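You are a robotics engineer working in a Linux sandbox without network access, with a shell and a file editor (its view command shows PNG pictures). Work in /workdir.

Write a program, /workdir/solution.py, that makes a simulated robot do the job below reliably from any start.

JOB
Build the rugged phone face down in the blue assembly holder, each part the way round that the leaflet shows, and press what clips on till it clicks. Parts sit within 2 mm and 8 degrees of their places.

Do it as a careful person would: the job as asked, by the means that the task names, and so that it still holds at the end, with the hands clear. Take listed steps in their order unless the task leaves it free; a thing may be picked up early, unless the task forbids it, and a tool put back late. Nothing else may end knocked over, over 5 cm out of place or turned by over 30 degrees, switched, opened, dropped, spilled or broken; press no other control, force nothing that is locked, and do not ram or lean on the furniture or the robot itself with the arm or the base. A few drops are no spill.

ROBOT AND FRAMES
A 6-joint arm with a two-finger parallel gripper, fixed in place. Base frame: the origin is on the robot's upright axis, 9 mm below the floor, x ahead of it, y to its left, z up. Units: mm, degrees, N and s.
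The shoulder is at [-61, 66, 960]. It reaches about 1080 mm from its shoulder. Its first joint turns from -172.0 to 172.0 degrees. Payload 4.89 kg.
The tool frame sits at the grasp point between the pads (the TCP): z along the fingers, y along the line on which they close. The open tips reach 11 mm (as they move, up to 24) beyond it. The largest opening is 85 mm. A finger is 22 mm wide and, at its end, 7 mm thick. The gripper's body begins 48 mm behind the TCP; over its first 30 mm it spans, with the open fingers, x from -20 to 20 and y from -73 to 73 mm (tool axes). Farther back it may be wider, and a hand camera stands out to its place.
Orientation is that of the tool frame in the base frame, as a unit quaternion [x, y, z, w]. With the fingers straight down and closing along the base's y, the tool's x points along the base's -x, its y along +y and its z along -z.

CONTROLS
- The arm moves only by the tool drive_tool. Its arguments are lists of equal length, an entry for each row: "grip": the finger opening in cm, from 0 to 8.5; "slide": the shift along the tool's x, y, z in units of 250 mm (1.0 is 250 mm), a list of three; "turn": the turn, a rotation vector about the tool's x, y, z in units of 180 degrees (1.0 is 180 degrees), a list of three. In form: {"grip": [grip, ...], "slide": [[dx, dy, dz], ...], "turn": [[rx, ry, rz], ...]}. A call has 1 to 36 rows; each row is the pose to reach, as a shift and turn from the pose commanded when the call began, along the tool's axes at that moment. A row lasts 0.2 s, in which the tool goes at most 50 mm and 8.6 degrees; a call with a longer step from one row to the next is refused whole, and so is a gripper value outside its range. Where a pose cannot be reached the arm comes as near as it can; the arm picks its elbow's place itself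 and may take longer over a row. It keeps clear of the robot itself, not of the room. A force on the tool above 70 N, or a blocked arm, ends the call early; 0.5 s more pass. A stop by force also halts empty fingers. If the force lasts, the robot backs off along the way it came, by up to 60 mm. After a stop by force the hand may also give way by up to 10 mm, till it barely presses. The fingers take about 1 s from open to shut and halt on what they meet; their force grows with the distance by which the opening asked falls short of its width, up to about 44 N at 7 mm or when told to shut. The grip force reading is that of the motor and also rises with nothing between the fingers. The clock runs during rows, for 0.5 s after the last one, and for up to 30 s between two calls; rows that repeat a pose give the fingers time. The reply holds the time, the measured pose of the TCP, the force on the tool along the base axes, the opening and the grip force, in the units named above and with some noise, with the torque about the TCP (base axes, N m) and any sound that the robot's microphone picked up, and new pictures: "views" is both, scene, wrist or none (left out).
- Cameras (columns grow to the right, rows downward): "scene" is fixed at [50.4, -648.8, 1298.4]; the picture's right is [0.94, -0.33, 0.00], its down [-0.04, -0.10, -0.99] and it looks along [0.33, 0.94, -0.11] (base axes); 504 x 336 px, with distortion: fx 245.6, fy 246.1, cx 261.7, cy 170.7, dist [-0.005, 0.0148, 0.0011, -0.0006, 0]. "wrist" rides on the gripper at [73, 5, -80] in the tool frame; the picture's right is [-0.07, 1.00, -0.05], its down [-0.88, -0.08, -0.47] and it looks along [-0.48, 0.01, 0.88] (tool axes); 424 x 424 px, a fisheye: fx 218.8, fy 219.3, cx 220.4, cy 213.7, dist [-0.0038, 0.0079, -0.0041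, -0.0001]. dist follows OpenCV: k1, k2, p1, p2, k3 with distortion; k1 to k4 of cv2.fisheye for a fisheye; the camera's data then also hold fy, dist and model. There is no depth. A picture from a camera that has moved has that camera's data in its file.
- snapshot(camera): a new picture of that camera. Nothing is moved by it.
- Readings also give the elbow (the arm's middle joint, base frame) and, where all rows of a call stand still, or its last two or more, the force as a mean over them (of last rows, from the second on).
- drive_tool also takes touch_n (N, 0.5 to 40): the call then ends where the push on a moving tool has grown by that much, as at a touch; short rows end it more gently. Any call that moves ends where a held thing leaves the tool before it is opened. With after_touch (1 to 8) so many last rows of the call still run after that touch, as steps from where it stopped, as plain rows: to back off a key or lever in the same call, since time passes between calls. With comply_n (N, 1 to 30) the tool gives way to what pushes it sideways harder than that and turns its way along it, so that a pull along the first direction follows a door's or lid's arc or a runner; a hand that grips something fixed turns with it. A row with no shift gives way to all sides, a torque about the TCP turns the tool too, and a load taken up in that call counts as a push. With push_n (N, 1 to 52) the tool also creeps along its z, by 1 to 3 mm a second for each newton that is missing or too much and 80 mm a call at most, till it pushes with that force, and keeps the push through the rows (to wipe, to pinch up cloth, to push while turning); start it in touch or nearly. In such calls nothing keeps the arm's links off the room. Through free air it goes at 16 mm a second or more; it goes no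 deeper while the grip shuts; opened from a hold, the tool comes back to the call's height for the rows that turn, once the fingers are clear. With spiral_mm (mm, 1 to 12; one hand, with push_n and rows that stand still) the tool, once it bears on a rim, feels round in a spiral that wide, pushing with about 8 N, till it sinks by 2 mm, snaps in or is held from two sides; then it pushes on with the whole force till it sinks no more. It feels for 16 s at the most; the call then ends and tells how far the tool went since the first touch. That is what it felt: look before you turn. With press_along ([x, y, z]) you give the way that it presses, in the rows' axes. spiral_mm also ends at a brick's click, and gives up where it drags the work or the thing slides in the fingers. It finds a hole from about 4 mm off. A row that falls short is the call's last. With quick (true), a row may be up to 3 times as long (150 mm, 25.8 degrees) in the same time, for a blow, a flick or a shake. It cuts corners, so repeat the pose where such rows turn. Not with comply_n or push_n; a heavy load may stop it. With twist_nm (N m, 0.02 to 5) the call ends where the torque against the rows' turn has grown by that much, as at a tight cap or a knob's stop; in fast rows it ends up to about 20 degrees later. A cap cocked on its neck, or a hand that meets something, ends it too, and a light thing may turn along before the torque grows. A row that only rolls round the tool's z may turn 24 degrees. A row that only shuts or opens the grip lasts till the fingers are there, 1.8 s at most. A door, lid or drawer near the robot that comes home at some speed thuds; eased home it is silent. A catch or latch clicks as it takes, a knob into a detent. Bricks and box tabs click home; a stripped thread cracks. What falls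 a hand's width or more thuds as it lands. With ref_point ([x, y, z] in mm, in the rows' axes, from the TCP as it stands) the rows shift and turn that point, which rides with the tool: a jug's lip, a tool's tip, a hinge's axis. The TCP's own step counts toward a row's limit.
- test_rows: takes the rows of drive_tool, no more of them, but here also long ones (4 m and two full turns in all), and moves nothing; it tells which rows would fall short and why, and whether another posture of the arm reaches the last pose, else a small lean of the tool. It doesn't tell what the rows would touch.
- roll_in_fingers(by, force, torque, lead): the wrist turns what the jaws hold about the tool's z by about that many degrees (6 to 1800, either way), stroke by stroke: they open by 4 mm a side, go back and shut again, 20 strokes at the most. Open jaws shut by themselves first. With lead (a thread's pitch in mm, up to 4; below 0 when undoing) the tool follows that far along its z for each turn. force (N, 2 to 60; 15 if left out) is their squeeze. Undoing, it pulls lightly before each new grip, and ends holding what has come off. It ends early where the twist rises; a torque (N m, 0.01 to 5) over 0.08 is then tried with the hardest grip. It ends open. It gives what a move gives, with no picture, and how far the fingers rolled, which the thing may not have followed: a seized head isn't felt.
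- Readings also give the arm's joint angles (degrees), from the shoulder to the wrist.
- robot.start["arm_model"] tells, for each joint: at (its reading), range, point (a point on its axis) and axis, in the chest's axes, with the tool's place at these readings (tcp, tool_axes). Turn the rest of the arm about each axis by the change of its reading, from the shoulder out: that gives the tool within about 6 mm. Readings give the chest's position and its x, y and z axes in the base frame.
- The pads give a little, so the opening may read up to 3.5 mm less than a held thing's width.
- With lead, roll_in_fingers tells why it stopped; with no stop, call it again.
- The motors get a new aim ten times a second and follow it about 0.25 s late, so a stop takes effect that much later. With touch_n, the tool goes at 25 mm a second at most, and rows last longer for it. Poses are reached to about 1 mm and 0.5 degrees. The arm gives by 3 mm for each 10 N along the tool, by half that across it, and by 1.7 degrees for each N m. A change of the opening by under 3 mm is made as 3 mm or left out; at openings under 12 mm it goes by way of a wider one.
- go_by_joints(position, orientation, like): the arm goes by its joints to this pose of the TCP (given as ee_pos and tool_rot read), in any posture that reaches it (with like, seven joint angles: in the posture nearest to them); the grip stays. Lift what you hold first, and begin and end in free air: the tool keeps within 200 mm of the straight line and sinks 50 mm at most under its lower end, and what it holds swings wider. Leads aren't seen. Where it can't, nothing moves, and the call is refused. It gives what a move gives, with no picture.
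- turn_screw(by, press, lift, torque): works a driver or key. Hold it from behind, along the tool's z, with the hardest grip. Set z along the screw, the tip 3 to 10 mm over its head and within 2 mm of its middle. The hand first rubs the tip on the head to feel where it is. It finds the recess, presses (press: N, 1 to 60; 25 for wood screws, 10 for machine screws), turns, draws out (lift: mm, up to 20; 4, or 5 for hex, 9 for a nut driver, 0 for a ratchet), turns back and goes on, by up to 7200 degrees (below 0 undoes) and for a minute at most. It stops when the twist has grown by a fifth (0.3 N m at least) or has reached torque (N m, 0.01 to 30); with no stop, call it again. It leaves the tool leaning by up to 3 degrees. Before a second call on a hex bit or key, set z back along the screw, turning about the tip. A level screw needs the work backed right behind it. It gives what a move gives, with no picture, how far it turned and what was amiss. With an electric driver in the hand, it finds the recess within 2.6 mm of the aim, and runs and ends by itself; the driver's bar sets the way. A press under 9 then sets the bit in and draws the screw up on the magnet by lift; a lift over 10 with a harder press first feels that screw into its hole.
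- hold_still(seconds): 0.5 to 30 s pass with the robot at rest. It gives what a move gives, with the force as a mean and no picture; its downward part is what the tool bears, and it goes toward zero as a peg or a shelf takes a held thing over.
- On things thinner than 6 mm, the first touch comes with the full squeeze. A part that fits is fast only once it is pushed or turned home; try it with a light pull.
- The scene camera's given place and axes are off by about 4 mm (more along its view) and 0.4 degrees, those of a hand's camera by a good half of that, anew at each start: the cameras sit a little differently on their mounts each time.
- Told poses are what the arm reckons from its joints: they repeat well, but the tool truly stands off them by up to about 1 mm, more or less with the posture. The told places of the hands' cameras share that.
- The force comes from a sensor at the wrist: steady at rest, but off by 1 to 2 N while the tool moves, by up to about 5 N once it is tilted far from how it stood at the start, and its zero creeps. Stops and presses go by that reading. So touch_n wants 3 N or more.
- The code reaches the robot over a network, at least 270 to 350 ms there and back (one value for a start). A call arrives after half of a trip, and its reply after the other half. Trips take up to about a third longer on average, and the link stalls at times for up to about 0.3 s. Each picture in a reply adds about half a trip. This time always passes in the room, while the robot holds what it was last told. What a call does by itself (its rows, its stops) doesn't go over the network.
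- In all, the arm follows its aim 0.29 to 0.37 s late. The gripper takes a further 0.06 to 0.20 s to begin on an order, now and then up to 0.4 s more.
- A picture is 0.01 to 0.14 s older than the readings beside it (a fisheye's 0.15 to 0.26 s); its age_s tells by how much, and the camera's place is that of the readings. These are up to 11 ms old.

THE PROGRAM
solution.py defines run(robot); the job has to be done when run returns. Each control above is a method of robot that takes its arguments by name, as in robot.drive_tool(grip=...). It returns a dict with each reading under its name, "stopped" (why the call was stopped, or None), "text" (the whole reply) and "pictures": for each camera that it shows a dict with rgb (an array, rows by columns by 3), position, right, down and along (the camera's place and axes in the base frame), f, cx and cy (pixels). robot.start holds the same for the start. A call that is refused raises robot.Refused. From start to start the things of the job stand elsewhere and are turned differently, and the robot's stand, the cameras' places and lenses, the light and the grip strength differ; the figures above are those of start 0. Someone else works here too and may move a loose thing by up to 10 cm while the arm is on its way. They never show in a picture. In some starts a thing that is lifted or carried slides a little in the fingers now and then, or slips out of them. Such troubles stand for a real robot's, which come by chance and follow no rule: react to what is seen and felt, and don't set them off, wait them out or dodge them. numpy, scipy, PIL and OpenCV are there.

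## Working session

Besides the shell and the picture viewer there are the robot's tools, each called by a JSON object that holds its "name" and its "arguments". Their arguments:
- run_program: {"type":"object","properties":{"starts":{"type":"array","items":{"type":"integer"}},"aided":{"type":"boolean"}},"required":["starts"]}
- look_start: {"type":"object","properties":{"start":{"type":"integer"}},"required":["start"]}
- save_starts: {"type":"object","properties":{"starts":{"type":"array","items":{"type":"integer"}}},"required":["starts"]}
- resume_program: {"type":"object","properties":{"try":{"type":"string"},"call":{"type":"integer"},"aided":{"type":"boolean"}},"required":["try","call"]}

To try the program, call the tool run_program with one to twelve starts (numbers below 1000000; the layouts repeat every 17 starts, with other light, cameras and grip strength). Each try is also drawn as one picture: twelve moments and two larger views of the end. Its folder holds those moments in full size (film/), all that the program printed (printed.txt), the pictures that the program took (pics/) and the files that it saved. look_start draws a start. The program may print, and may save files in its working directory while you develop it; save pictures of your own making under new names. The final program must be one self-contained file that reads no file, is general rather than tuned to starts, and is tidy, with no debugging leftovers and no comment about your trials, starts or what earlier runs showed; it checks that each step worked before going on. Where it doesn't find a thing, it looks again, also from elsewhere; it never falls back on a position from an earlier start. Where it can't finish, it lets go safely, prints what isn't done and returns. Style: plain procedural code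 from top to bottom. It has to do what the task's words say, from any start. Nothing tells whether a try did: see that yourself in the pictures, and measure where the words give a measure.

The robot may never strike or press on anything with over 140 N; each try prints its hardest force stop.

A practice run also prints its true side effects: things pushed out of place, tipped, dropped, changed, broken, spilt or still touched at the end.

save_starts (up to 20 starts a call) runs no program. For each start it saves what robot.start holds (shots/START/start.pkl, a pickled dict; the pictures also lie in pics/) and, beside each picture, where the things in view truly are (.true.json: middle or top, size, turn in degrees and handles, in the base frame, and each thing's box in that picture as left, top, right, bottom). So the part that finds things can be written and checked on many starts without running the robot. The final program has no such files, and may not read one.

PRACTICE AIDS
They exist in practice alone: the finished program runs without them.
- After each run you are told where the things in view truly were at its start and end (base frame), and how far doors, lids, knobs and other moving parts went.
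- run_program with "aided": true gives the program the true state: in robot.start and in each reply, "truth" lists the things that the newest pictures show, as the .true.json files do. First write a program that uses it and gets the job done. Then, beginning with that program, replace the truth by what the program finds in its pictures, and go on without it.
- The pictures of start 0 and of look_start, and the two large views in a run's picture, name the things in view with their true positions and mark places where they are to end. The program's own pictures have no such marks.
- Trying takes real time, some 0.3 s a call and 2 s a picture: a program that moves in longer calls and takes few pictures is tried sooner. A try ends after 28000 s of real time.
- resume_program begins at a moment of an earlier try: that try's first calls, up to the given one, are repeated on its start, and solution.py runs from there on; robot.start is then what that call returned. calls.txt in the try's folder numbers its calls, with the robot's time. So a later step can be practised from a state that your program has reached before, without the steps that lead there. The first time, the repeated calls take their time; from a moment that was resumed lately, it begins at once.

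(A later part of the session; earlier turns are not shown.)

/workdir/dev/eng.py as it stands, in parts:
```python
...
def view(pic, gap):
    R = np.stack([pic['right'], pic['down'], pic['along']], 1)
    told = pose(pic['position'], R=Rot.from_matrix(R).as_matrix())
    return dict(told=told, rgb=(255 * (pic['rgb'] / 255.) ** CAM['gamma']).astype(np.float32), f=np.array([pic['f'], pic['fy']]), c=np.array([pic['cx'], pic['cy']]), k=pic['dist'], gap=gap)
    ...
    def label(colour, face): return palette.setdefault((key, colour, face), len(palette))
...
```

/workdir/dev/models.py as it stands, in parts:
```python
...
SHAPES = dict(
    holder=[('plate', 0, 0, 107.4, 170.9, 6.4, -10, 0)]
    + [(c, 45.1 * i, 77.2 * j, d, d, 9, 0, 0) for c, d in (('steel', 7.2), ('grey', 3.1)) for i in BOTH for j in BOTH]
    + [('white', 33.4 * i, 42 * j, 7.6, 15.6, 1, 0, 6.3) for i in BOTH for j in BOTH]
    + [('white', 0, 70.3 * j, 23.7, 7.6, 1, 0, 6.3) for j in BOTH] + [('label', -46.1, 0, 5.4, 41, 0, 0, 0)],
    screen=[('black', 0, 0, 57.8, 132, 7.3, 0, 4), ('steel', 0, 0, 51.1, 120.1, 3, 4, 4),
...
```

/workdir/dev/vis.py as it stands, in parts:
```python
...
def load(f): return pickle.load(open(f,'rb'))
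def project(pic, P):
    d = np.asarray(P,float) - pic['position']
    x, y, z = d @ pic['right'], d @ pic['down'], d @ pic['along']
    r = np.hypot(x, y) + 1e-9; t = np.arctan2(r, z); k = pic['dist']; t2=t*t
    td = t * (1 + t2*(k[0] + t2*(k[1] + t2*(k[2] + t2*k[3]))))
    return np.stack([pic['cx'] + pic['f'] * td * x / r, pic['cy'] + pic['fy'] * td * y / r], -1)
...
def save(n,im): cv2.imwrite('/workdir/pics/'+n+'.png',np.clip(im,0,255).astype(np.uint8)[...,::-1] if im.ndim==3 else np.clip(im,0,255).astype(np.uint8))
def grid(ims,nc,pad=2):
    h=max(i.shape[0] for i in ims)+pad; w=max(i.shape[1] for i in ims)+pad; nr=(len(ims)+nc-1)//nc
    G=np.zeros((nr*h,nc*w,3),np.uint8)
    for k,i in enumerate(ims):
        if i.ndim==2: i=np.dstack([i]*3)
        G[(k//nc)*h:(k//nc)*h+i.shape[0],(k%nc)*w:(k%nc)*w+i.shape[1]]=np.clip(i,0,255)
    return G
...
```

```bash
mkdir -p /workdir/src; cd /workdir/src; cat > a_head.py <<'E'
"""Builds the rugged phone face down in the blue assembly holder.

Things are found by drawing their shapes into the wrist camera's pictures and moving the
drawing until it matches. Lengths are in mm, angles in degrees, poses are 4 x 4 matrices.
A thing's own axes are those it has in the holder: the holder's label at -x, the phone's
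top at +y, z up from its underside.
"""
from collections import namedtuple
from functools import lru_cache

import cv2
import numpy as np
from scipy.spatial.transform import Rotation as Rot

# ---------------------------------------------------------------- what the things look like

COLOURS = dict(back=(120, 122, 125), black=(35, 35, 37), dark=(62, 63, 66), grey=(110, 110, 112),
               steel=(175, 175, 178), white=(215, 213, 208), amber=(205, 135, 25), orange=(205, 80, 30),
               gold=(190, 155, 80), teal=(25, 80, 85), green=(40, 105, 50), yellow=(210, 175, 35),
               copper=(195, 105, 50), red=(170, 40, 42), blue=(35, 70, 150), beige=(170, 158, 125),
               plate=(35, 75, 135), label=(130, 150, 180))
SHADES = dict(top=1.0, side=0.8, end=0.8, pocket=1.2)
BOTH = (-1, 1)
BAYS = ((-16, 56, 9.7, 9.7, .3), (0, 56, 15.7, 8.7, .3), (16, 56, 10.7, 10.7, 9), (0, 31.5, 50.7, 34.8, .3),
        (0, -14, 46.7, 52.9, .3), (-11.5, -51, 24.7, 16.8, .3), (13.5, -51, 20.7, 16.8, .3))
SOCKETS = ((-16, 8, 13.5, 13.5), (0, 8, 10.5, 10.5), (16, 3, 14.5, 22.5), (-15.5, -9, 14.4, 11.5), (0, -12, 12.4, 6.4))

# A shape is a stack of rounded blocks: colour, x, y, width, length, corner radius, from z, to z and,
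# if it runs askew, its slant. A block that ends below its start is a pocket.
E
sed -n '/^SHAPES/,$p' ../dev/models.py >> a_head.py
cat > b_vision.py <<'E'

# ---------------------------------------------------------------- state

CAMERA = dict(fix=np.eye(4), mounts=[])  # the wrist camera's told place on the hand, and its correction
ARM = {}                                 # the robot, its last readings and the pose last commanded
KIT = dict(scale=1.0)                    # the kit's size against SHAPES, and all that is known of its parts

# ---------------------------------------------------------------- geometry


def pose(p=(0, 0, 0), yaw=0.0, R=None):
    T = np.eye(4)
    T[:3, 3] = p
    T[:3, :3] = Rot.from_euler('z', yaw, degrees=True).as_matrix() if R is None else R
    return T


def twist(d):
    return pose(d[:3], R=Rot.from_rotvec(d[3:6]).as_matrix())


def inv(T):
    return np.linalg.inv(T)


def apply(T, points):
    return np.asarray(points, float) @ T[:3, :3].T + T[:3, 3]


def shifted(T, d):
    return pose(d) @ T


def raised(T, h):
    return shifted(T, (0, 0, h))


def at_height(T, z):
    return raised(T, z - T[2, 3])


def yaw_of(T):
    return np.degrees(np.arctan2(T[1, 0] - T[0, 1], T[0, 0] + T[1, 1]))


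def apart(A, B):
    return np.linalg.norm((A - B)[:2, 3])


def sized(*lengths):
    return KIT['scale'] * np.array(lengths, float).squeeze()


def height(name):
    return sized(max(block[7] for block in SHAPES[name]))


def tip_reach(gap):
    """How far the fingertips reach beyond the TCP at this opening."""
    return np.interp(gap, (0, 10, 20, 30, 40, 50, 60, 70, 78, 85),
                     (24.1, 24.4, 24.35, 23.8, 22.8, 21.2, 19.1, 16.4, 13.7, 11.0))

# ---------------------------------------------------------------- the wrist camera


def make_view(picture, gap):
    axes = np.stack([picture['right'], picture['down'], picture['along']], 1)
    return dict(told=pose(picture['position'], R=Rot.from_matrix(axes).as_matrix()), gap=gap,
                rgb=picture['rgb'].astype(np.float32) / np.float32(CAMERA.get('cast', 1)), k=picture['dist'],
                f=np.array([picture['f'], picture['fy']]), c=np.array([picture['cx'], picture['cy']]))


def eye(view):
    return view['told'] @ CAMERA['fix']


def hand(view):
    return view['told'] @ inv(CAMERA['mount'])


def bend(view, angle):
    return np.polyval([*view['k'][::-1], 1], angle * angle)


def pixels(view, points):
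    """Where points given in the camera's axes lie in the picture."""
    r = np.hypot(points[..., 0], points[..., 1]) + 1e-9
    angle = np.arctan2(r, points[..., 2])
    return view['c'] + view['f'] * points[..., :2] * (angle * bend(view, angle) / r)[..., None]


def rays(view, uv):
    q = (uv - view['c']) / view['f']
    angle = r = np.linalg.norm(q, axis=-1) + 1e-9
    for _ in range(4):
        angle = r / bend(view, angle)
    return np.concatenate([q * (np.sin(angle) / r)[..., None], np.cos(angle)[..., None]], -1)


def clear_pixels(view):
    """The pixels that show neither the gripper nor the lens's rim."""
    if 'clear' not in view:
        n = len(view['rgb'])
        view['clear'] = cv2.circle(np.zeros((n, n), np.uint8), (n // 2, n // 2), int(0.51 * n), 1, -1)
        to_eye = inv(CAMERA['mount'] @ CAMERA['fix'])
        g, tip = view['gap'] / 2, tip_reach(view['gap'])
        boxes = ((12, g - 0.4, g + 9, tip - 38, tip + 0.8), (15, g + 5, g + 20, tip - 60, tip - 20),
                 (21, g - 5, g + 42, tip - 62, tip - 37), (22, 0, 80, -70, -30))
        for side in BOTH:
            for x, y0, y1, z0, z1 in boxes:
                corners = [(a, side * b, c) for a in (-x, x) for b in np.linspace(y0, y1, 4) for c in np.linspace(z0, z1, 4)]
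                uv = np.round(16 * pixels(view, apply(to_eye, corners))).astype(np.int32)
                cv2.fillConvexPoly(view['clear'], cv2.convexHull(uv), 0, shift=4)
    return view['clear']

# ---------------------------------------------------------------- drawing shapes


def blur(image, sigma):
    return cv2.GaussianBlur(image, (0, 0), sigma).reshape(image.shape)


@lru_cache(maxsize=None)
def outline(x, y, w, h, r, slant=0.0):
    r = max(0.01, min(r, w / 2, h / 2))
    corners = []
    for k, (sx, sy) in enumerate(((1, 1), (-1, 1), (-1, -1), (1, -1))):
        a = (k + np.linspace(0, 1, 7 if r > 1.2 else 3)) * np.pi / 2
        corners += list(np.stack([sx * (w / 2 - r) + r * np.cos(a), sy * (h / 2 - r) + r * np.sin(a)], 1))
    xy = np.concatenate([np.linspace(a, b, int(np.ceil(np.linalg.norm(b - a) / 6 - 1e-6)), endpoint=False)
                         for a, b in zip(corners, corners[1:] + corners[:1])])
    xy[:, 0] += slant * xy[:, 1]
    return xy + (x, y)


def lifted(xy, z):
    return np.column_stack([xy, np.full(len(xy), z)])


def edge_points(shape):
    return KIT['scale'] * np.concatenate([lifted(outline(*b[1:6], *b[8:]), z) for b in shape for z in b[6:8]])


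def paint(canvas, project, shape, camera, faces, owner):
    """Fills each face of the shape with its number in faces, as seen from the point camera."""
    def corners(xy, z):
        return np.round(16 * np.clip(project(KIT['scale'] * lifted(xy, z)), -2e4, 2e4)).astype(np.int32)

    def fill(polygons, colour, face):
        if len(polygons):
            cv2.fillPoly(canvas, polygons, faces.setdefault((owner, colour, face), len(faces)), shift=4)

    camera = np.divide(camera, KIT['scale'])
    for colour, x, y, w, h, r, z0, z1, *slant in shape:
        xy = outline(x, y, w, h, r, *slant)
        if z1 < z0:
            r = min(r, w / 2, h / 2)
            floor = xy + (camera[:2] - xy) * (z0 - z1) / (camera[2] - z1) - (x, y)
            core = np.clip(floor, (r - w / 2, r - h / 2), (w / 2 - r, h / 2 - r))
            floor = core + (floor - core) * np.minimum(1, r / (np.linalg.norm(floor - core, axis=1)[:, None] + 1e-9))
            fill([corners(xy, z0)], colour, 'pocket')
            fill([corners(floor + (x, y), z0)], colour, 'top')
            continue
        top = corners(xy, z1)
        if z1 > z0:
            foot, edge = corners(xy, z0), np.roll(xy, -1, 0) - xy
            facing = edge[:, 1] * (camera[0] - xy[:, 0]) > edge[:, 0] * (camera[1] - xy[:, 1])
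            crosswise = abs(edge[:, 0]) > abs(edge[:, 1])
            walls = np.stack([top, np.roll(top, -1, 0), np.roll(foot, -1, 0), foot], 1)
            fill(walls[facing & crosswise], colour, 'end')
            fill(walls[facing & ~crosswise], colour, 'side')
        fill([top], colour, 'top')


def draw(things, size, softness):
    """The share of each pixel that each face covers, the faces, and their usual colours."""
    w, h = size
    fine = 8 if w * h < 9000 else 4
    canvas = np.zeros((h * fine, w * fine), np.uint8)
    faces = {(None, 'back', 'top'): 0}
    for owner, (shape, project, camera) in enumerate(things):
        paint(canvas, lambda points: (project(points) + 0.5) * fine - 0.5, shape, camera, faces, owner)
    cell = (np.arange(h * fine) // fine * w)[:, None] + np.arange(w * fine) // fine
    shares = np.bincount((cell * len(faces) + canvas).ravel(), minlength=w * h * len(faces)) / fine ** 2
    usual = np.float32([np.multiply(COLOURS[colour], SHADES[face]) for _, colour, face in faces])
    return blur(np.float32(shares).reshape(h, w, -1), softness), list(faces), usual

# ---------------------------------------------------------------- finding a shape in a picture


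def spot(view, name, around, radius, symmetry=1, count=3):
    """The likeliest poses of a thing that lies level near the pose around, each with its likeness (1 at best)."""
    shape, top = SHAPES[name], height(name)
    extent = np.linalg.norm(edge_points(shape)[:, :2], axis=1).max()
    grain = (eye(view)[2, 3] - around[2, 3]) / view['f'][0]
    cell = max(grain, extent / 36)
    half = int(extent / cell) + 5
    n = int(radius / cell) + half
    xy = np.stack(np.meshgrid(*[np.arange(-n, n + 1) * cell] * 2), -1)
    points = np.dstack([xy, np.full(xy.shape[:2], top)]) + around[:3, 3]
    uv = np.float32(pixels(view, apply(inv(eye(view)), points)))
    seen = np.float32(cv2.remap(clear_pixels(view), uv, None, cv2.INTER_NEAREST))
    image = cv2.remap(blur(view['rgb'], 0.7 * cell / grain), uv, None, cv2.INTER_LINEAR) * seen[..., None]

    def total(a, kernel):
        return cv2.filter2D(a, -1, kernel, borderType=cv2.BORDER_CONSTANT)[half:-half, half:-half]

    yaws = np.linspace(0, 360 / symmetry, int(np.ceil(max(36, 3 * extent / cell) / symmetry)), endpoint=False)
    scores = []
    for yaw in yaws:
        turn = pose(yaw=yaw)
        things = [(shape, lambda p: apply(turn, p)[:, :2] / cell + half, (0, 0, 1e5))]
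        shares, _, usual = draw(things, (2 * half + 1,) * 2, np.hypot(0.7, 0.8 * grain / cell))
        region = cv2.dilate(np.float32(shares[..., 0] < 0.5), cv2.getStructuringElement(cv2.MORPH_ELLIPSE, (7, 7)))
        back, front = shares[..., 0] * region, shares[..., 1:] @ usual[1:] * region[..., None]
        # Least squares for the thing's brightness and the background's colour, at every place at once.
        area, power = total(seen, region) + 1e-3, total((image * image).sum(-1), region)
        back_back, back_image = total(seen, back * back) + 1e-3, total(image, back)
        back_front = np.dstack([total(seen, back * front[..., c]) for c in range(3)])
        match = sum(total(image[..., c], front[..., c]) for c in range(3)) - (back_front * back_image).sum(-1) / back_back
        weight = total(seen, (front * front).sum(-1)) - (back_front ** 2).sum(-1) / back_back
        gain = np.clip(match / np.maximum(weight, 1), 0.5, 1.7)
        misfit = power - (back_image ** 2).sum(-1) / back_back - 2 * gain * match + gain * gain * weight
        spread = power - (total(image, region) ** 2).sum(-1) / area
        scores.append(np.where(area > 0.6 * region.sum(), (spread - misfit) / (abs(spread) + 100 * area), -1))
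    best = np.max(scores, 0)
    peaks = np.argwhere((best == cv2.dilate(best, np.ones((7, 7)))) & (best > 0))
    peaks = sorted(map(tuple, peaks), key=lambda p: -best[p])[:count]
    return [(pose(points[i + half, j + half] - (0, 0, top), yaws[np.argmax([s[i, j] for s in scores])]), best[i, j])
            for i, j in peaks]

# ---------------------------------------------------------------- fitting a shape to pictures

SLIDE, SINK, TURN, SCALE, MOUNT = (0, 1), (2,), (5,), (6,), (7, 8, 9, 10, 11, 12)


def window(view, shape, T):
    """The corner of a box round the thing in the picture, and which of the box's pixels count."""
    uv = pixels(view, apply(inv(eye(view)) @ T, edge_points(shape)))
    low, high = np.clip([np.floor(uv.min(0)) - 7, np.ceil(uv.max(0)) + 8], 0, len(view['rgb'])).astype(int)
    if (high - low).min() < 8:
        return low, np.zeros((1, 1))
    mask = np.zeros((high - low)[::-1], np.uint8)
    cv2.fillConvexPoly(mask, cv2.convexHull(np.round(uv - low).astype(np.int32)), 1)
    mask = cv2.dilate(mask, cv2.getStructuringElement(cv2.MORPH_ELLIPSE, (9, 9)))
    return low, np.float32(mask * clear_pixels(view)[low[1]:high[1], low[0]:high[0]])


def detail(image, mask):
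    """The edges within the mask, without the slow changes that light and shadow bring."""
    m = mask[..., None]
    return (blur(image * m, 0.6) / (blur(m, 0.6) + 1e-6) - blur(image * m, 3.0) / (blur(m, 3.0) + 1e-6))[mask > 0]


def tint(shares, usual, image, mask):
    """Colours the drawn faces like the image: gives the colours and each pixel's contrast, misfit and weight."""
    on = mask > 0
    drawn, shown = detail(shares, mask), detail(image, mask)
    usual = usual * image[on].mean(0) / (shares[on] @ usual).mean(0)
    weight, contrast = np.ones((2, len(shown), 1), np.float32)
    sums = np.zeros(mask.shape + (2,), np.float32)
    for _ in range(3):
        A = drawn * contrast
        colours = usual + np.linalg.solve((A * weight).T @ A + 0.05 * np.eye(len(usual)), (A * weight).T @ (shown - A @ usual))
        model = drawn @ colours
        sums[on] = np.stack([(model * shown).sum(1), (model * model).sum(1)], 1)
        local = blur(sums, 7)[on] + 0.15 * sums[on][:, 1].mean() + 1e-6
        contrast = np.clip(local[:, :1] / local[:, 1:], 0.4, 1.8)
        misfit = shown - contrast * model
        error = (misfit * misfit).sum(1, keepdims=True)
        noise = 6 * np.median(error) + 0.15 * (shown * shown).sum(1).mean() + 1e-6
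        weight = 1 / (1 + error / noise)
    return np.float32(colours), contrast, misfit, weight / noise, 1 - error.sum() / ((shown * shown).sum() + 1e-6)


def compare(view, things, which, softness):
    """Normal equations for one thing's shift, turn and scale and the camera's shift and turn; and the fit's quality."""
    shape, T = things[which]
    low, mask = window(view, shape, T)
    if mask.sum() < 40:
        return np.zeros((13, 13)), np.zeros(13), 0.0
    (h, w), on, to_eye = mask.shape, mask > 0, inv(eye(view))
    image = (blur(view['rgb'], softness) if softness else view['rgb'])[low[1]:low[1] + h, low[0]:low[0] + w]
    shares, faces, usual = draw([(s, lambda p, C=to_eye @ U: pixels(view, apply(C, p)) - low, inv(to_eye @ U)[:3, 3])
                                 for s, U in things], (w, h), np.hypot(softness, 0.7))
    colours, contrast, misfit, weight, quality = tint(shares, usual, image, mask)
    own = shares[on] @ np.float32([owner == which for owner, _, _ in faces]) > 0.01
    to_thing = inv(to_eye @ T)
    sight = rays(view, np.stack(np.meshgrid(np.arange(w), np.arange(h)), -1) + low)
    drop = sized(max(block[7] for block in shape)) - 1 - to_thing[2, 3]
    points = sight * np.clip(drop / np.minimum(sight @ to_thing[2, :3], -1e-3), 20, 900)[..., None]
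    uv = pixels(view, points)
    flow = np.stack([(pixels(view, points + 0.01 * e) - uv) / 0.01 for e in np.eye(3)], -1)
    down, right = np.gradient(shares @ colours, axis=(0, 1))
    change = -(right[..., None] * flow[..., None, 0, :] + down[..., None] * flow[..., None, 1, :])
    change = detail(np.float32(change).reshape(h, w, 9), mask).reshape(-1, 3, 3) * contrast[..., None]
    P = points[on][:, None]
    Q, moved = apply(to_thing, P), change @ to_thing[:3, :3].T
    J = np.concatenate([moved, np.cross(Q, moved), (moved * Q).sum(-1, keepdims=True), -change, -np.cross(P, change)], -1)
    weighted = (J * (weight * own[:, None])[..., None]).reshape(-1, 13).T
    return weighted @ J.reshape(-1, 13), weighted @ misfit.ravel(), quality


def fit(views, shape, T, free, under=(), over=(), softnesses=(1.5, 0)):
    """Moves the shape, between the things under and over it, until it matches the views."""
    free = list(free)
    for softness in softnesses:
        for _ in range(12):
            things = [*under, (shape, T), *over]
            H, g, quality = map(sum, zip(*[compare(view, things, len(under), softness) for view in views]))
            step = np.zeros(13)
            step[free] = np.linalg.solve(H[np.ix_(free, free)] + 1e-3 * np.eye(len(free)), g[free])
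            size = abs(step * (1, 1, 1, 20, 20, 20, 50, 1, 1, 1, 100, 100, 100)).max()
            step /= max(1, size / 5)
            T = T @ twist(step[:6])
            KIT['scale'] *= 1 + step[6]
            CAMERA['fix'] = CAMERA['fix'] @ twist(step[7:])
            if size < 0.02 + 0.04 * softness:
                break
    return T, quality / len(views)
E
cd ../dev; cat > off.py <<'E'
import sys, glob, time
exec(open('/workdir/src/a_head.py').read()); exec(open('/workdir/src/b_vision.py').read())
import vis
np.set_printoptions(precision=2, suppress=True, linewidth=200)
NAMES = dict(screen='touch screen module',frame='metal mid frame',shell='orange back shell',logic='logic board',battery='rugged phone battery',link='orange link strip',ringer='ringer speaker',port='green port board',shield='copper shield can',guard='black lens guard',ear='ear speaker',selfie='red selfie camera',wide='blue wide camera',large='large camera',reader='white card reader',bumper='black rubber bumper',motor='coin motor')
SYM=dict(screen=1,frame=1,shell=1,logic=1,battery=1,link=1,ringer=2,port=1,shield=2,guard=2,ear=2,selfie=4,wide=4,large=4,reader=2,bumper=36,motor=36)
DOWN = np.diag([-1.0, 1.0, -1.0])
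def old(f):
    p=vis.load(f); v=make_view(p,p['gap']); v['truth']=p['truth']
    CAMERA['mount']=inv(pose(p['p'],R=p['R']))@v['told']
    return v
DIRS=sorted(glob.glob('/workdir/runs/00[78]_*'),key=lambda d:int(d.split('start')[1]))
E
cat > t7.py <<'E'
from off import *
import pickle
for d in DIRS:
    CAMERA['fix']=np.eye(4); KIT['scale']=0.97; CAMERA.pop('cast',None); t=time.time()
    v=old(d+'/over330.pkl')
    c=spot(v,'holder',pose((650,330,750)),300,2); H=c[0][0]
    w=old(d+'/mid_holder.pkl'); c2=spot(w,'holder',H,40,2)
    H,q=fit([v,w,old(d+'/mid_small.pkl')],SHAPES['holder'],c2[0][0],SLIDE+SINK+TURN+SCALE,softnesses=(4,2)); a=(H[:3,3].copy(),KIT['scale'])
    vs=[old(d+'/cal%d.pkl'%k) for k in range(7)]
    H,q=fit(vs,SHAPES['holder'],H,SLIDE+SINK+TURN+SCALE+MOUNT,softnesses=(4,2,0))
    qs=[np.mean([compare(v,[(SHAPES['holder'],H@pose(yaw=y))],0,1.5)[2] for v in vs]) for y in (0,180)]
    H=H@pose(yaw=180*np.argmax(qs))
    P=[sized(b[1],b[2],b[7]) for b in SHAPES['holder'] if b[0]=='white']; cs=[]
    for v in vs+[w]:
        uv=np.round(pixels(v,apply(inv(eye(v))@H,P))).astype(int).clip(0,423); cs+=[v['rgb'][j,i] for i,j in uv if clear_pixels(v)[j,i]]
    cast=np.median(cs,0)
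    print(d[-7:],np.array([s for _,s in c]),'%.2f'%c2[0][1],a[0]-H[:3,3],'%.3f %.3f'%(a[1],KIT['scale']),H[:3,3],'%.1f'%yaw_of(H),np.array(qs),cast,'%.0fs'%(time.time()-t))
    pickle.dump((H,KIT['scale'],CAMERA['fix'],cast),open(d+'/cal.pk','wb'))
E
python3 t7.py
```

```text
_start0 [0.35 0.01] 0.18 [-2.55  1.32 -4.45] 1.002 1.000 [673.93 379.14 758.29] -86.3 [0.86 0.93] [202. 217. 227.] 10s
_start1 [0.67] 0.14 [-1.59  2.32 -2.93] 0.984 0.981 [731.99 449.69 746.79] -84.7 [0.88 0.93] [230. 225. 212.] 9sTraceback (most recent call last):
  File "/workdir/dev/t7.py", line 6, in <module>
    c=spot(v,'holder',pose((650,330,750)),300,2); H=c[0][0]
                                                    ~^^^
IndexError: list index out of range
```

```bash
cd /workdir/src; python3 - <<'E'
s=open('b_vision.py').read()
s=s.replace("region = cv2.dilate(np.float32(shares[..., 0] < 0.5), cv2.getStructuringElement(cv2.MORPH_ELLIPSE, (7, 7)))","region = cv2.dilate(np.float32(shares.max(-1) < 0.8), cv2.getStructuringElement(cv2.MORPH_ELLIPSE, (7, 7)))")
open('b_vision.py','w').write(s)
E
cd ../dev; python3 t7.py
```

```text
_start0 [0.39 0.03] 0.27 [-2.55  1.32 -4.45] 1.002 1.000 [673.93 379.14 758.29] -86.3 [0.86 0.93] [202. 217. 227.] 10s
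_start1 [0.7  0.16] 0.21 [-1.59  2.32 -2.93] 0.984 0.981 [731.99 449.69 746.79] -84.7 [0.88 0.93] [230. 225. 212.] 10sTraceback (most recent call last):
  File "/workdir/dev/t7.py", line 6, in <module>
    c=spot(v,'holder',pose((650,330,750)),300,2); H=c[0][0]
                                                    ~^^^
IndexError: list index out of range
```

```bash
cd /workdir/dev; cat > t8.py <<'E'
from off import *
ims=[]
for n in ('over330','mid_holder'):
  for d in DIRS:
    p=vis.load(d+'/%s.pkl'%n); ims.append(vis.label(cv2.resize(p['rgb'][40:320,72:352],(145,145),interpolation=cv2.INTER_AREA),d.split('start')[1]))
vis.save('a',vis.grid(ims,11))
E
python3 t8.py
```

```text
(no output)
```

View /workdir/pics/a.png

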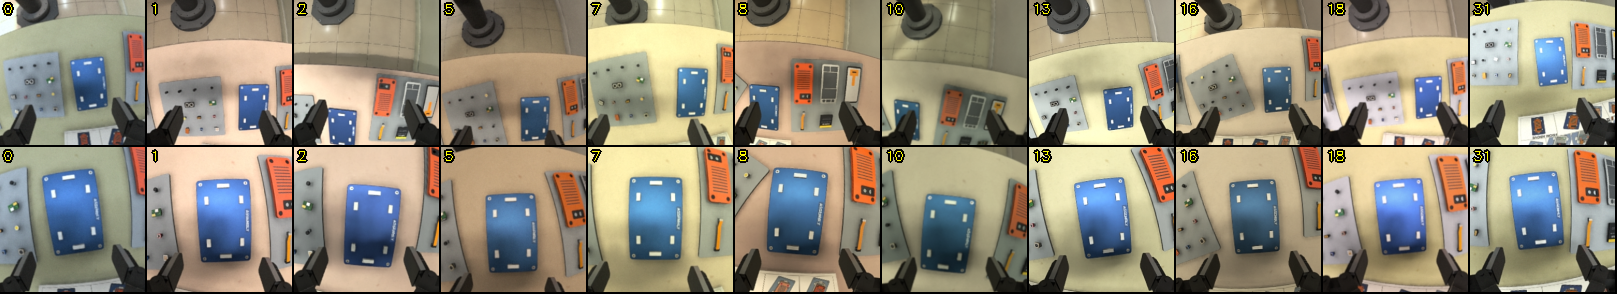

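```bash
cd /workdir/src; python3 - <<'E'
s=open('b_vision.py').read()
old=s[s.index("    n = int(radius / cell) + half\n"):s.index("\n    def total(a, kernel)")]
s=s.replace(old,"    image, seen, points = plan_view(view, raised(around, top), int(radius / cell) + half, cell, 0.7 * cell / grain)\n")
s=s.replace('''def spot(view''','''def plan_view(view, around, n, cell, softness):
    """The level of the pose around as a map of n cells each way: its colours, what is in sight, and its points."""
    x, y = np.meshgrid(*[np.arange(-n, n + 1) * cell] * 2)
    points = np.dstack([x, y, 0 * x]) + around[:3, 3]
    uv = np.float32(pixels(view, apply(inv(eye(view)), points)))
    seen = np.float32(cv2.remap(clear_pixels(view), uv, None, cv2.INTER_NEAREST))
    return cv2.remap(blur(view['rgb'], softness), uv, None, cv2.INTER_LINEAR) * seen[..., None], seen, points


def spot_holder(view, around):
    """The pose of a blue rectangle of about the holder's size at the level of the pose around, or None."""
    image, _, points = plan_view(view, around, 150, 2, 1)
    blue = np.uint8(image[..., 2] > 1.3 * image[..., 0] + 8)
    patches = cv2.findContours(blue, cv2.RETR_EXTERNAL, cv2.CHAIN_APPROX_NONE)[0]
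    for patch in sorted(patches, key=cv2.contourArea, reverse=True):
        (u, v), (w, h), angle = cv2.minAreaRect(patch)
        share = 2 * np.sort((w, h)) / SHAPES['holder'][0][3:5]
        if 0.7 < share.min() and share.max() < 1.3 and cv2.contourArea(patch) > 0.6 * w * h:
            return pose(points[0, 0] + (2 * u, 2 * v, 0), angle + 90 * (w > h))
    return None


def spot(view''')
open('b_vision.py','w').write(s)
s=open('../dev/t7.py').read()
s=s.replace("c=spot(v,'holder',pose((650,330,750)),300,2); H=c[0][0]","c=[spot_holder(old(d+'/over%d.pkl'%y),pose((650,y,750))) for y in (330,50,600)]; H=[h for h in c if h is not None][0]")
s=s.replace("c2=spot(w,'holder',H,40,2)","H=spot_holder(w,H)").replace("c2[0][0]","H").replace("np.array([s for _,s in c]),'%.2f'%c2[0][1],","[h is not None and round(apart(h,H)) for h in c],")
open('../dev/t7.py','w').write(s)
E
cd ../dev; python3 t7.py
cat > t9.py <<'E'
from off import *
import pickle
from multiprocessing import Pool
cv2.setNumThreads(1)
def one(d):
    H,KIT['scale'],CAMERA['fix'],cast=pickle.load(open(d+'/cal.pk','rb')); CAMERA['cast']=cast/cast.mean()
    T={}
    for f in glob.glob(d+'/close*.pkl')+glob.glob(d+'/mid*.pkl'):
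        for t in vis.load(f)['truth']: T[t['name']+str(t['centre'])]=t
    out={}
    for n in (sys.argv[2:] or NAMES):
        ts=[t for t in T.values() if t['name']==NAMES[n]]
        if not ts: out[n]='     ?     '; continue
        if sys.argv[1]=='mid':
            v=old(d+('/mid_big.pkl' if list(NAMES).index(n)<6 else '/mid_small.pkl')); c=spot(v,n,at_height(eye(v),H[2,3]+3.3),190,SYM[n],8)
        else:
            vs=[old(f) for f in glob.glob(d+'/close*.pkl')]; v=min(vs,key=lambda v:apart(shifted(eye(v),(15,0,0)),pose(ts[0]['centre']))); c=spot(v,n,at_height(eye(v),H[2,3]+3.3),110,SYM[n],8)
        ok=[min(apart(P,pose(t['centre'])) for t in ts)<5 for P,_ in c]
        good=[x for x,o in zip(c,ok) if o]; bad=[s for (P,s),o in zip(c,ok) if not o]
        e=abs((yaw_of(good[0][0])-ts[0]['yaw']+180/SYM[n])%(360/SYM[n])-180/SYM[n]) if good else 0
        out[n]='%2.0f/%2.0f %3s'%(100*(good[0][1] if good else 0),100*max(bad+[0]),'%d'%e if e>9 else '')
    return out
t=time.time()
with Pool(2) as p: R=p.map(one,DIRS)
print(' '*8,*['%-9s'%d.split('start')[1] for d in DIRS],sep='|')
for n in R[0]: print('%-8s'%n,*[r[n] for r in R],sep='|')
print(time.time()-t)
E
export OMP_NUM_THREADS=1 OPENBLAS_NUM_THREADS=1; python3 t9.py mid
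```

```text
_start0 [4, False, 5] [-2.55  1.33 -4.53] 1.003 1.000 [673.93 379.14 758.29] -86.3 [0.86 0.93] [202. 217. 227.] 7s
_start1 [7, False, 16] [-1.59  2.32 -2.94] 0.984 0.981 [732.   449.69 746.79] -84.7 [0.88 0.93] [230. 225. 212.] 7sTraceback (most recent call last):
  File "/workdir/dev/t7.py", line 6, in <module>
    c=[spot_holder(old(d+'/over%d.pkl'%y),pose((650,y,750))) for y in (330,50,600)]; H=[h for h in c if h is not None][0]
                                                                                       ~~~~~~~~~~~~~~~~~~~~~~~~~~~~~~~^^^
IndexError: list index out of range
multiprocessing.pool.RemoteTraceback: 
"""
Traceback (most recent call last):
  File "/workdir/dev/t9.py", line 6, in one
    H,KIT['scale'],CAMERA['fix'],cast=pickle.load(open(d+'/cal.pk','rb')); CAMERA['cast']=cast/cast.mean()
                                                  ~~~~^^^^^^^^^^^^^^^^^^
FileNotFoundError: [Errno 2] No such file or directory: '/workdir/runs/008_start2/cal.pk'
"""

The above exception was the direct cause of the following exception:

Traceback (most recent call last):
  File "/workdir/dev/t9.py", line 24, in <module>
    with Pool(2) as p: R=p.map(one,DIRS)
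                         ~~~~~^^^^^^^^^^
FileNotFoundError: [Errno 2] No such file or directory: '/workdir/runs/008_start2/cal.pk'
```

```bash
cd /workdir/src; python3 - <<'E'
s=open('b_vision.py').read()
old=s[s.index("    blue = np.uint8(image"):s.index("    return None\n\n\ndef spot(")]
new='''    for blueness in (1.6, 1.3, 2.0):
        blue = np.uint8(image[..., 2] > blueness * image[..., 0] + 5)
        for patch in cv2.findContours(blue, cv2.RETR_EXTERNAL, cv2.CHAIN_APPROX_NONE)[0]:
            (u, v), (w, h), angle = cv2.minAreaRect(patch)
            share = 2 * np.sort((w, h)) / SHAPES['holder'][0][3:5]
            if 0.7 < share.min() and share.max() < 1.3 and cv2.contourArea(patch) > 0.7 * w * h:
                return pose(points[0, 0] + (2 * u, 2 * v, 0), angle + 90 * (w > h))
'''
s=s.replace(old,new)
open('b_vision.py','w').write(s)
s=open('../dev/t7.py').read()
s=s.replace("H=[h for h in c if h is not None][0]","H=at_height(eye(old(d+'/mid_holder.pkl')),750)")
open('../dev/t7.py','w').write(s)
E
cd ../dev; export OMP_NUM_THREADS=1 OPENBLAS_NUM_THREADS=1; python3 t7.py 2>&1 | tail -12;  python3 t9.py mid 2>&1 | tail -19
```

```text
_start0 [3, False, 7] [-2.56  1.32 -4.48] 1.002 1.000 [673.93 379.14 758.29] -86.3 [0.86 0.93] [202. 217. 227.] 6s
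_start1 [6, False, False] [-1.59  2.32 -2.95] 0.984 0.981 [731.99 449.69 746.81] -84.7 [0.88 0.93] [230. 225. 212.] 6s
_start2 [False, False, False] [-1.05 -0.44  0.7 ] 0.971 0.968 [849.91 236.95 754.11] -95.2 [0.87 0.93] [232. 237. 223.] 5s
_start5 [5, False, False] [-0.44 -0.15 -0.92] 0.947 0.945 [722.44 423.4  744.9 ] -84.8 [0.89 0.94] [215. 203. 187.] 4s
_start7 [2, False, 3] [-0.19 -1.75  1.36] 0.970 0.968 [666.71 461.39 754.5 ] -87.1 [0.89 0.94] [228.  231.  196.5] 5s
_start8 [False, False, False] [-2.22  0.05  0.92] 0.997 0.994 [765.94 211.41 744.53] -94.9 [0.88 0.93] [207.5 198.  172.5] 4s
start10 [False, False, False] [-1.68  0.81 -1.47] 0.987 0.986 [788.08 157.97 749.4 ] -96.4 [0.89 0.94] [199. 207. 178.] 5s
start13 [10, False, False] [-1.62  0.77  1.22] 0.948 0.943 [759.56 394.33 748.55] -84.1 [0.87 0.92] [242. 244. 232.] 5s
start16 [2, False, False] [-0.58 -0.02 -2.15] 0.962 0.957 [678.77 411.8  757.51] -88.2 [0.91 0.96] [190. 183. 159.] 4s
start18 [3, False, False] [ 1.08  3.03 -2.37] 0.983 0.982 [731.43 450.41 746.64] -84.8 [0.85 0.91] [252. 242. 233.] 6s
start31 [3, False, 4] [-2.6   0.19 -3.37] 0.932 0.927 [601.16 381.63 750.45] -84.5 [0.87 0.92] [227. 231. 227.] 5s
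        |0        |1        |2        |5        |7        |8        |10       |13       |16       |18       |31       
screen  |86/ 0    |67/ 8    |81/ 1    |82/ 0    |79/34    |86/ 0    |68/ 3    |80/11    |77/23    |61/ 0    |89/ 4    
frame   |52/24    |21/31    |24/32    |28/46    |54/69    |41/43    |34/27    |23/46    |54/63    |21/28    | 0/43    
shell   |25/ 0    |34/ 0    | 5/ 0    |31/ 7    | 6/26    |37/ 0    | 0/ 1    |30/ 0    |30/45    |32/ 4    |38/ 0    
logic   | 0/55    | 0/41    | 0/29    |55/34    | 0/59    |45/32    | 0/33    |67/46    | 0/46    | 0/32    |65/41    
battery | 0/46    | 0/27    | 0/ 2    | 0/33    |75/45    |84/19    | 0/24    | 0/27    |77/32    | 0/27    |82/44    
link    | 0/35    | 0/30    | 0/36    | 0/35    |66/36    | 0/40    | 0/31    | 0/40    |64/38    | 0/33    | 0/39    
ringer  |45/74    |57/70    |55/70    |36/61    |52/43    |66/54    |39/78    |49/40    |55/43    |43/73    |64/69    
port    |66/30    |33/ 9    |59/16    |60/16    |66/ 6    |64/42    |65/19    |37/27    |61/15    |20/ 0    | 0/30    
shield  |64/ 0    |45/ 0    |46/ 0    |54/ 0    |56/ 0    |58/30    |43/ 0    |59/14    |52/ 9    |43/ 0    |58/19    
guard   |40/ 0    | 0/ 3    |20/ 9    |18/ 4    | 1/ 7    |69/52    |18/12    |66/25    |15/16    | 0/ 8    |70/24    
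ear     |63/61    |68/75    |79/72    |78/60    |77/74    |81/63    |72/63    |63/71    |66/80    |65/74    |53/67    
selfie  |29/85    | 0/84    |68/80    | 0/84    |37/82    | 0/78    | 0/80    | 0/84    | 0/86    | 0/87    | 0/86    
wide    |71/85    | 0/84    |46/82    | 0/86    | 0/82    |41/79    | 0/82    |42/84    | 0/86    | 0/88    |71/87    
large   | 0/85    |56/84    |49/82  29|42/87    |49/83    |38/81    | 0/81    |66/86  15|52/88  36|56/87  37| 0/86    
reader  |75/81    |70/80    |85/79    |38/76    |73/83    |84/77    |74/74    |47/83    |62/78    |47/81    |79/82    
bumper  |88/81    |74/88    |79/83    |89/85    |79/81    |79/84    |76/85    |79/83    |93/74    |     ?     |89/84    
motor   |78/77    |82/78    |57/72    |39/60    |65/68    |49/76    |72/51    |78/80    |50/67    |43/82    | 0/78    
405.59682631492615
```

```bash
cd /workdir/dev; cat > t10.py <<'E'
from off import *
import pickle
ims=[]
N=['ringer','port','shield','guard','ear','selfie','wide','large','reader','bumper','motor']
for d in [DIRS[i] for i in (0,1,3,6,8,10)]:
    H,KIT['scale'],CAMERA['fix'],cast=pickle.load(open(d+'/cal.pk','rb')); CAMERA['cast']=cast/cast.mean()
    T={}
    for f in glob.glob(d+'/close*.pkl')+glob.glob(d+'/mid*.pkl'):
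        for t in vis.load(f)['truth']: T[t['name']]=t
    vs=[old(f) for f in glob.glob(d+'/close*.pkl')]
    for k in (0,1):
      for n in N:
        t=T.get(NAMES[n],t); P=pose((*t['centre'][:2],t['foot_top_z'][1]))
        v=min(vs,key=lambda v:apart(shifted(eye(v),(15,0,0)),P)) if k else old(d+'/mid_small.pkl')
        ims.append(plan_view(v,P,35,.45,.1)[0])
for b in (2.2,1.2):
  for n in N:
    sh,_,us=draw([(SHAPES[n],lambda p:p[:,1::-1]/.45+35,(0,0,1e5))],(71,71),b); ims.append(sh@us)
vis.save('a',vis.grid(ims,22))
E
python3 t10.py
```

```text
(no output)
```

View /workdir/pics/a.png

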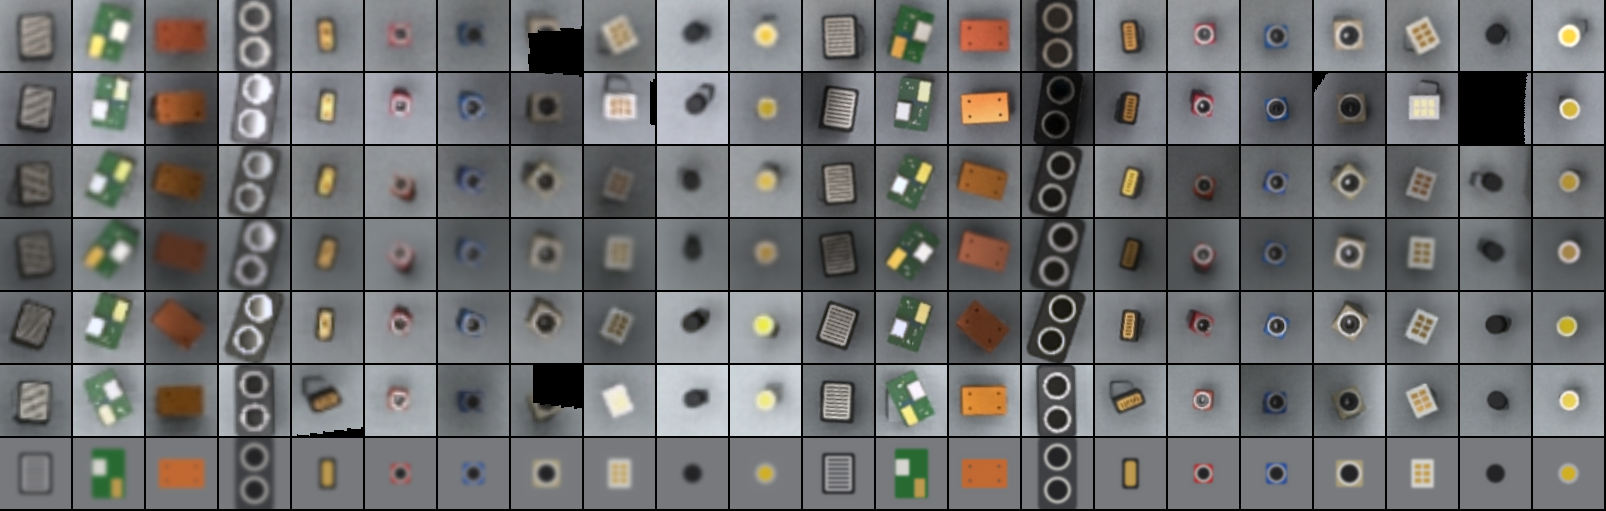

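```bash
cd /workdir/src; python3 - <<'E'
s=open('b_vision.py').read()
old=s[s.index("def spot(view"):s.index("# ---------------------------------------------------------------- fitting")]
new='''def extent(name):
    return np.linalg.norm(edge_points(SHAPES[name])[:, :2], axis=1).max()


def likeness(image, seen, name, yaw, cell, softness):
    """How much of the map's pattern at each place the thing would explain, seen from above (1 at best)."""
    half, turn = int(extent(name) / cell) + 5, pose(yaw=yaw)
    things = [(SHAPES[name], lambda p: apply(turn, p)[:, :2] / cell + half, (0, 0, 1e5))]
    shares, _, usual = draw(things, (2 * half + 1,) * 2, softness)
    region = cv2.dilate(np.float32(shares.max(-1) < 0.8), cv2.getStructuringElement(cv2.MORPH_ELLIPSE, (7, 7)))
    back, front = shares[..., 0] * region, shares[..., 1:] @ hues(usual[1:]) * region[..., None]

    def total(a, kernel):
        return cv2.filter2D(a, -1, kernel, borderType=cv2.BORDER_CONSTANT)

    area = total(seen, region) + 1e-3
    back_back = total(seen, back * back) + 1e-3
    spread = misfit = total((image * image).sum(-1), region)
    for channels in ((0,), (1, 2)):
        match = weight = 0
        for c in channels:  # least squares for the background's colour and the strength of the thing's own
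            back_image, back_front = total(image[..., c], back), total(seen, back * front[..., c])
            match += total(image[..., c], front[..., c]) - back_front * back_image / back_back
            weight += total(seen, front[..., c] ** 2) - back_front ** 2 / back_back
            misfit = misfit - back_image ** 2 / back_back
            spread = spread - total(image[..., c], region) ** 2 / area
        gain = np.clip(match / np.maximum(weight, 1), LO, HI)
        misfit = misfit - gain * (2 * match - gain * weight)
    return np.where(area > 0.7 * region.sum(), (spread - misfit) / (abs(spread) + FLOOR * area), -1)

import os
LO, HI, FLOOR, CW, GAM = eval(os.environ.get('PAR', '0.5, 2, 100, 3, 1'))
def hues(rgb):
    """Brightness and two colour differences; these count for more, as glare hardly changes them."""
    return np.float32(128 / GAM * (rgb / 128) ** GAM) @ np.float32([[0.58, 0.71 * CW, 0.41 * CW], [0.58, -0.71 * CW, 0.41 * CW], [0.58, 0, -0.82 * CW]])


def spot(view, name, places, radius, cell, yaws, count=1):
    """For each place, the likeliest poses of the thing within the radius, as (likeness, pose)."""
    grain = (eye(view)[2, 3] - places[0][2, 3]) / view['f'][0]
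    cell, top = max(cell, grain), height(name)
    rim = int(extent(name) / cell) + 5
    maps = [plan_view(view, raised(P, top), int(radius / cell) + rim, cell, 0.6 * cell / grain) for P in places]
    image, seen, points = map(np.concatenate, zip(*maps))
    scores = np.array([likeness(hues(image), seen, name, yaw, cell, np.hypot(0.6, 0.8 * grain / cell)) for yaw in yaws])
    found = []
    for k, (_, _, points) in enumerate(maps):
        part = scores[:, k * len(points) + rim:(k + 1) * len(points) - rim, rim:-rim]
        best = part.max(0)
        peaks = sorted(map(tuple, np.argwhere(best == cv2.dilate(best, np.ones((7, 7))))), key=lambda p: -best[p])
        found.append([(best[i, j], pose(points[i + rim, j + rim] - (0, 0, top), yaws[part[:, i, j].argmax()]))
                      for i, j in peaks[:count]])
    return found

'''
open('b_vision.py','w').write(s.replace(old,new))
s=open('../dev/t9.py').read()
s=s.replace("def one(d):","""def search(v,n,P,r,sym,k):
    def yaws(m): return np.linspace(0,360/sym,int(np.ceil(m/sym)),endpoint=False)
    cell=max(1.2,extent(n)/10)
    c=spot(v,n,[P],r,cell,yaws(24),6)[0]
    c=spot(v,n,[P for _,P in c],2*cell,extent(n)/24,yaws(72 if extent(n)>25 else 36))
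    return sorted([(x[0][1],x[0][0]) for x in c],key=lambda x:-x[1])
def one(d):""").replace("c=spot(v,n,at_","c=search(v,n,at_").replace(",190,",",150,")
s=s.replace("for n in R[0]: print('%-8s'%n,*[r[n] for r in R],sep='|')","for n in R[0]: print(n,*[r[n].strip() for r in R],sep='|')").replace("print(' '*8,*['%-9s'%d.split('start')[1] for d in DIRS],sep='|')\n","")
open('../dev/t9.py','w').write(s)
E
cd ../dev; export OMP_NUM_THREADS=1 OPENBLAS_NUM_THREADS=1; python3 t9.py mid 2>&1 | tail -19;  python3 t9.py close 2>&1 | tail -19
```

```text
screen|89/ 0|77/12|84/16|84/14|77/13|90/15|77/14|87/18|84/17|76/15|92/ 8
frame|41/ 5|14/35|0/27|20/35|0/50|0/27|27/14|19/27|0/29|0/29|0/38
shell|76/ 0|67/ 0|58/15|74/ 0|75/23|80/19|65/ 0|67/ 0|67/ 0|68/ 0|85/ 0
logic|0/32|0/18|0/23|44/17|0/23|0/27|0/20|60/18|0/30|0/10|37/31
battery|0/41|0/36|0/14|0/40|89/42|92/20|0/ 1|0/43|83/36|0/41|90/ 5
link|0/49|0/42|0/42|0/40|88/43|0/51|0/40|0/43|87/44|0/42|0/44
ringer|40/25|54/31|54/37|22/27|41/28|65/25|29/39|49/30|51/29|35/31|56/55
port|72/ 0|57/ 0|72/ 0|70/ 0|75/ 0|68/ 1|71/ 0|55/ 0|73/ 0|48/ 0|50/ 0
shield|87/ 0|81/ 0|86/ 2|84/ 0|88/ 0|87/ 2|55/ 0|85/ 0|87/ 0|80/ 0|81/ 0
guard|44/ 0|0/ 0|26/ 0|15/ 0|0/ 0|70/ 0|18/ 0|67/ 0|19/ 3|0/ 0|73/ 0
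ear|90/60|88/58|89/55|90/52|87/47|91/51|86/62|84/58|85/54|87/50|64/38
selfie|45/71|0/72|74/67|18/70|50/69|39/66|0/57|0/74|0/74|0/80|23/74
wide|64/80|35/80|45/75|27/77|33/73|45/70|0/71|49/79|31/78|27/85|62/82
large|0/78|56/77|48/75|42/80|48/78|38/73|17/70|65/80|49/80  36|55/83|0/80
reader|80/65|76/68|85/58|42/64|80/62|87/67|81/66|65/67|68/62|73/65|90/64
bumper|84/78|73/87|78/81|87/84|81/82|78/82|77/85|78/79|90/68|?|92/84
motor|88/54|93/48|84/51|74/51|90/45|83/50|89/58|87/44|80/46|89/50|67/55
170.0048952102661
screen|73/ 6|0/14|0/13|68/ 3|66/ 2|73/ 3|64/ 0|69/15|61/ 1|0/15|69/16
frame|38/ 2|44/ 3|52/ 0|33/40|24/20|44/13|0/11|32/ 2|24/ 7|46/ 3|26/26
shell|81/ 0|65/ 0|57/ 9|75/ 0|71/21|85/ 0|59/ 0|78/ 0|70/22|53/ 9|80/46
logic|34/48|0/11|0/15|0/14|26/ 8|59/55|0/ 1|0/ 4|49/30|0/13|62/27
battery|92/46|0/ 9|0/16|78/36|86/ 8|93/29|58/10|0/12|66/30|0/14|83/30
link|88/55|0/77|0/12|92/34|82/51|77/58|69/52|56/21|75/49|69/30|74/51
ringer|52/ 0|38/ 3|0/ 0|64/20|69/16|72/12|41/18|62/21|66/23|35/17|74/13
port|73/ 0|63/ 0|59/ 7|72/ 0|77/ 0|68/ 0|69/ 6|69/ 0|76/ 0|64/ 0|74/ 0
shield|87/ 0|84/ 0|62/ 0|81/ 0|88/ 0|88/ 0|83/ 0|86/ 0|86/ 0|81/ 0|87/ 0
guard|63/ 0|34/ 7|0/ 0|61/ 0|71/ 0|73/ 0|64/ 0|63/ 0|76/ 0|61/17|78/ 0
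ear|82/31|72/55|82/57|83/56|85/23|85/51|71/33|77/53|76/10|79/58|85/10
selfie|58/ 2|38/37|0/ 0|40/ 0|49/10|68/49|28/12|51/ 4|41/14|30/47|30/ 2
wide|68/14|71/ 8|40/ 1|71/45|74/ 0|79/ 0|62/28|59/ 9|74/35|53/ 5|68/35
large|72/24|66/12|0/23|60/61|66/17|67/ 3|60/72|53/12|60/58|59/72|60/56
reader|88/39|79/ 0|89/35|77/45|85/41|88/15|84/38|85/16|78/36|69/ 6|91/43
bumper|85/46|0/88|62/22|83/86|76/56|61/81|74/79|0/87|79/68|?|68/78
motor|91/22|90/23|0/44|88/53|86/44|87/ 4|89/22|89/27|91/38|89/34|91/42
150.95072054862976
```

```bash
cd /workdir/dev; cat > t11.py <<'E'
# learn mean colours per part face from close views
from off import *
import pickle, collections
from multiprocessing import Pool
cv2.setNumThreads(1)
def one(d):
    H,KIT['scale'],CAMERA['fix'],cast=pickle.load(open(d+'/cal.pk','rb')); CAMERA['cast']=cast/cast.mean()
    T={}
    for f in glob.glob(d+'/close*.pkl')+glob.glob(d+'/mid*.pkl'):
        for t in vis.load(f)['truth']: T[t['name']+str(t['centre'])]=t
    vs=[old(f) for f in glob.glob(d+'/close*.pkl')]; out=[]; poses=[]
    for t in T.values():
        n=[k for k in NAMES if NAMES[k]==t['name']]
        if not n: continue
        n=n[0]; P=pose((*t['centre'][:2],H[2,3]+3.3),t['yaw'])
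        ws=sorted([v for v in vs if window(v,SHAPES[n],P)[1].sum()>100],key=lambda v:apart(eye(v),P))[:2]
        if not ws: continue
        P,q=fit(ws,SHAPES[n],P,SLIDE+(TURN if SYM[n]<9 else ())); poses.append((n,P,q))
        for v in ws:
            if apart(eye(v),P)>90: continue
            low,m=window(v,SHAPES[n],P); C=inv(eye(v))@P
            sh,faces,us=draw([(SHAPES[n],lambda p:pixels(v,apply(C,p))-low,inv(C)[:3,3])],m.shape[::-1],.7)
            I=v['rgb'][low[1]:low[1]+m.shape[0],low[0]:low[0]+m.shape[1]][m>0]; A=sh[m>0]
            c=us+np.linalg.solve(A.T@A+.05*np.eye(len(us)),A.T@(I-A@us))
            out+=[((n,f[1],f[2]),x) for f,x in zip(faces,c) if f[2]=='top']
    pickle.dump(poses,open(d+'/poses.pk','wb'))
    return out
with Pool(2) as p: R=sum(p.map(one,DIRS),[])
D=collections.defaultdict(list)
for k,x in R: D[k].append(x)
for n in NAMES:
    print(n,*['%s %s(%d-%d)'%(k[1],np.median(x,0).round().astype(int),*np.percentile(np.mean(x,1),(10,90))) for k,x in D.items() if k[0]==n and (k[1]!='back' or n=='ear')])
E
export OMP_NUM_THREADS=1 OPENBLAS_NUM_THREADS=1; python3 t11.py | tr -s ' '
```

```text
screen black [35 34 34](26-47) steel [140 137 136](93-166) amber [160 101 32](73-131) dark [52 43 34](28-56)
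frame steel [137 136 137](108-168) dark [58 60 63](45-73)
shell orange [160 72 43](72-109) black [34 29 27](19-43) grey [69 71 73](43-94) dark [69 55 52](40-76)
logic teal [50 71 71](57-70) gold [144 124 88](112-125) dark [40 39 36](35-41)
battery black [33 33 33](18-47) yellow [147 116 31](56-137) grey [94 95 94](56-128)
link black [19 19 18](14-28) white [227 222 212](162-245) amber [151 107 51](79-125)
ringer black [35 36 34](26-47) steel [153 148 144](85-189) dark [114 110 99](64-128)
port green [65 90 66](59-91) gold [231 200 107](122-214) white [223 222 233](167-249)
shield copper [148 87 48](63-150) dark [ 67 19 -13](-10-52)
guard dark [47 47 46](20-74) white [179 174 179](103-225) black [31 30 26](16-46)
ear back [110 112 116](75-141) black [42 38 37](21-59) gold [170 124 71](70-159)
selfie red [144 74 68](63-114) white [199 174 169](121-218) black [65 61 61](36-84)
wide blue [ 52 75 125](63-108) steel [153 152 159](127-208) black [50 49 46](32-65)
large beige [150 140 119](85-155) white [181 177 167](112-218) black [48 46 46](29-74)
reader white [182 179 177](161-231) gold [135 106 59](78-202)
bumper black [41 41 43](33-51)
motor steel [206 199 170](115-240) yellow [213 179 57](102-176)
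```

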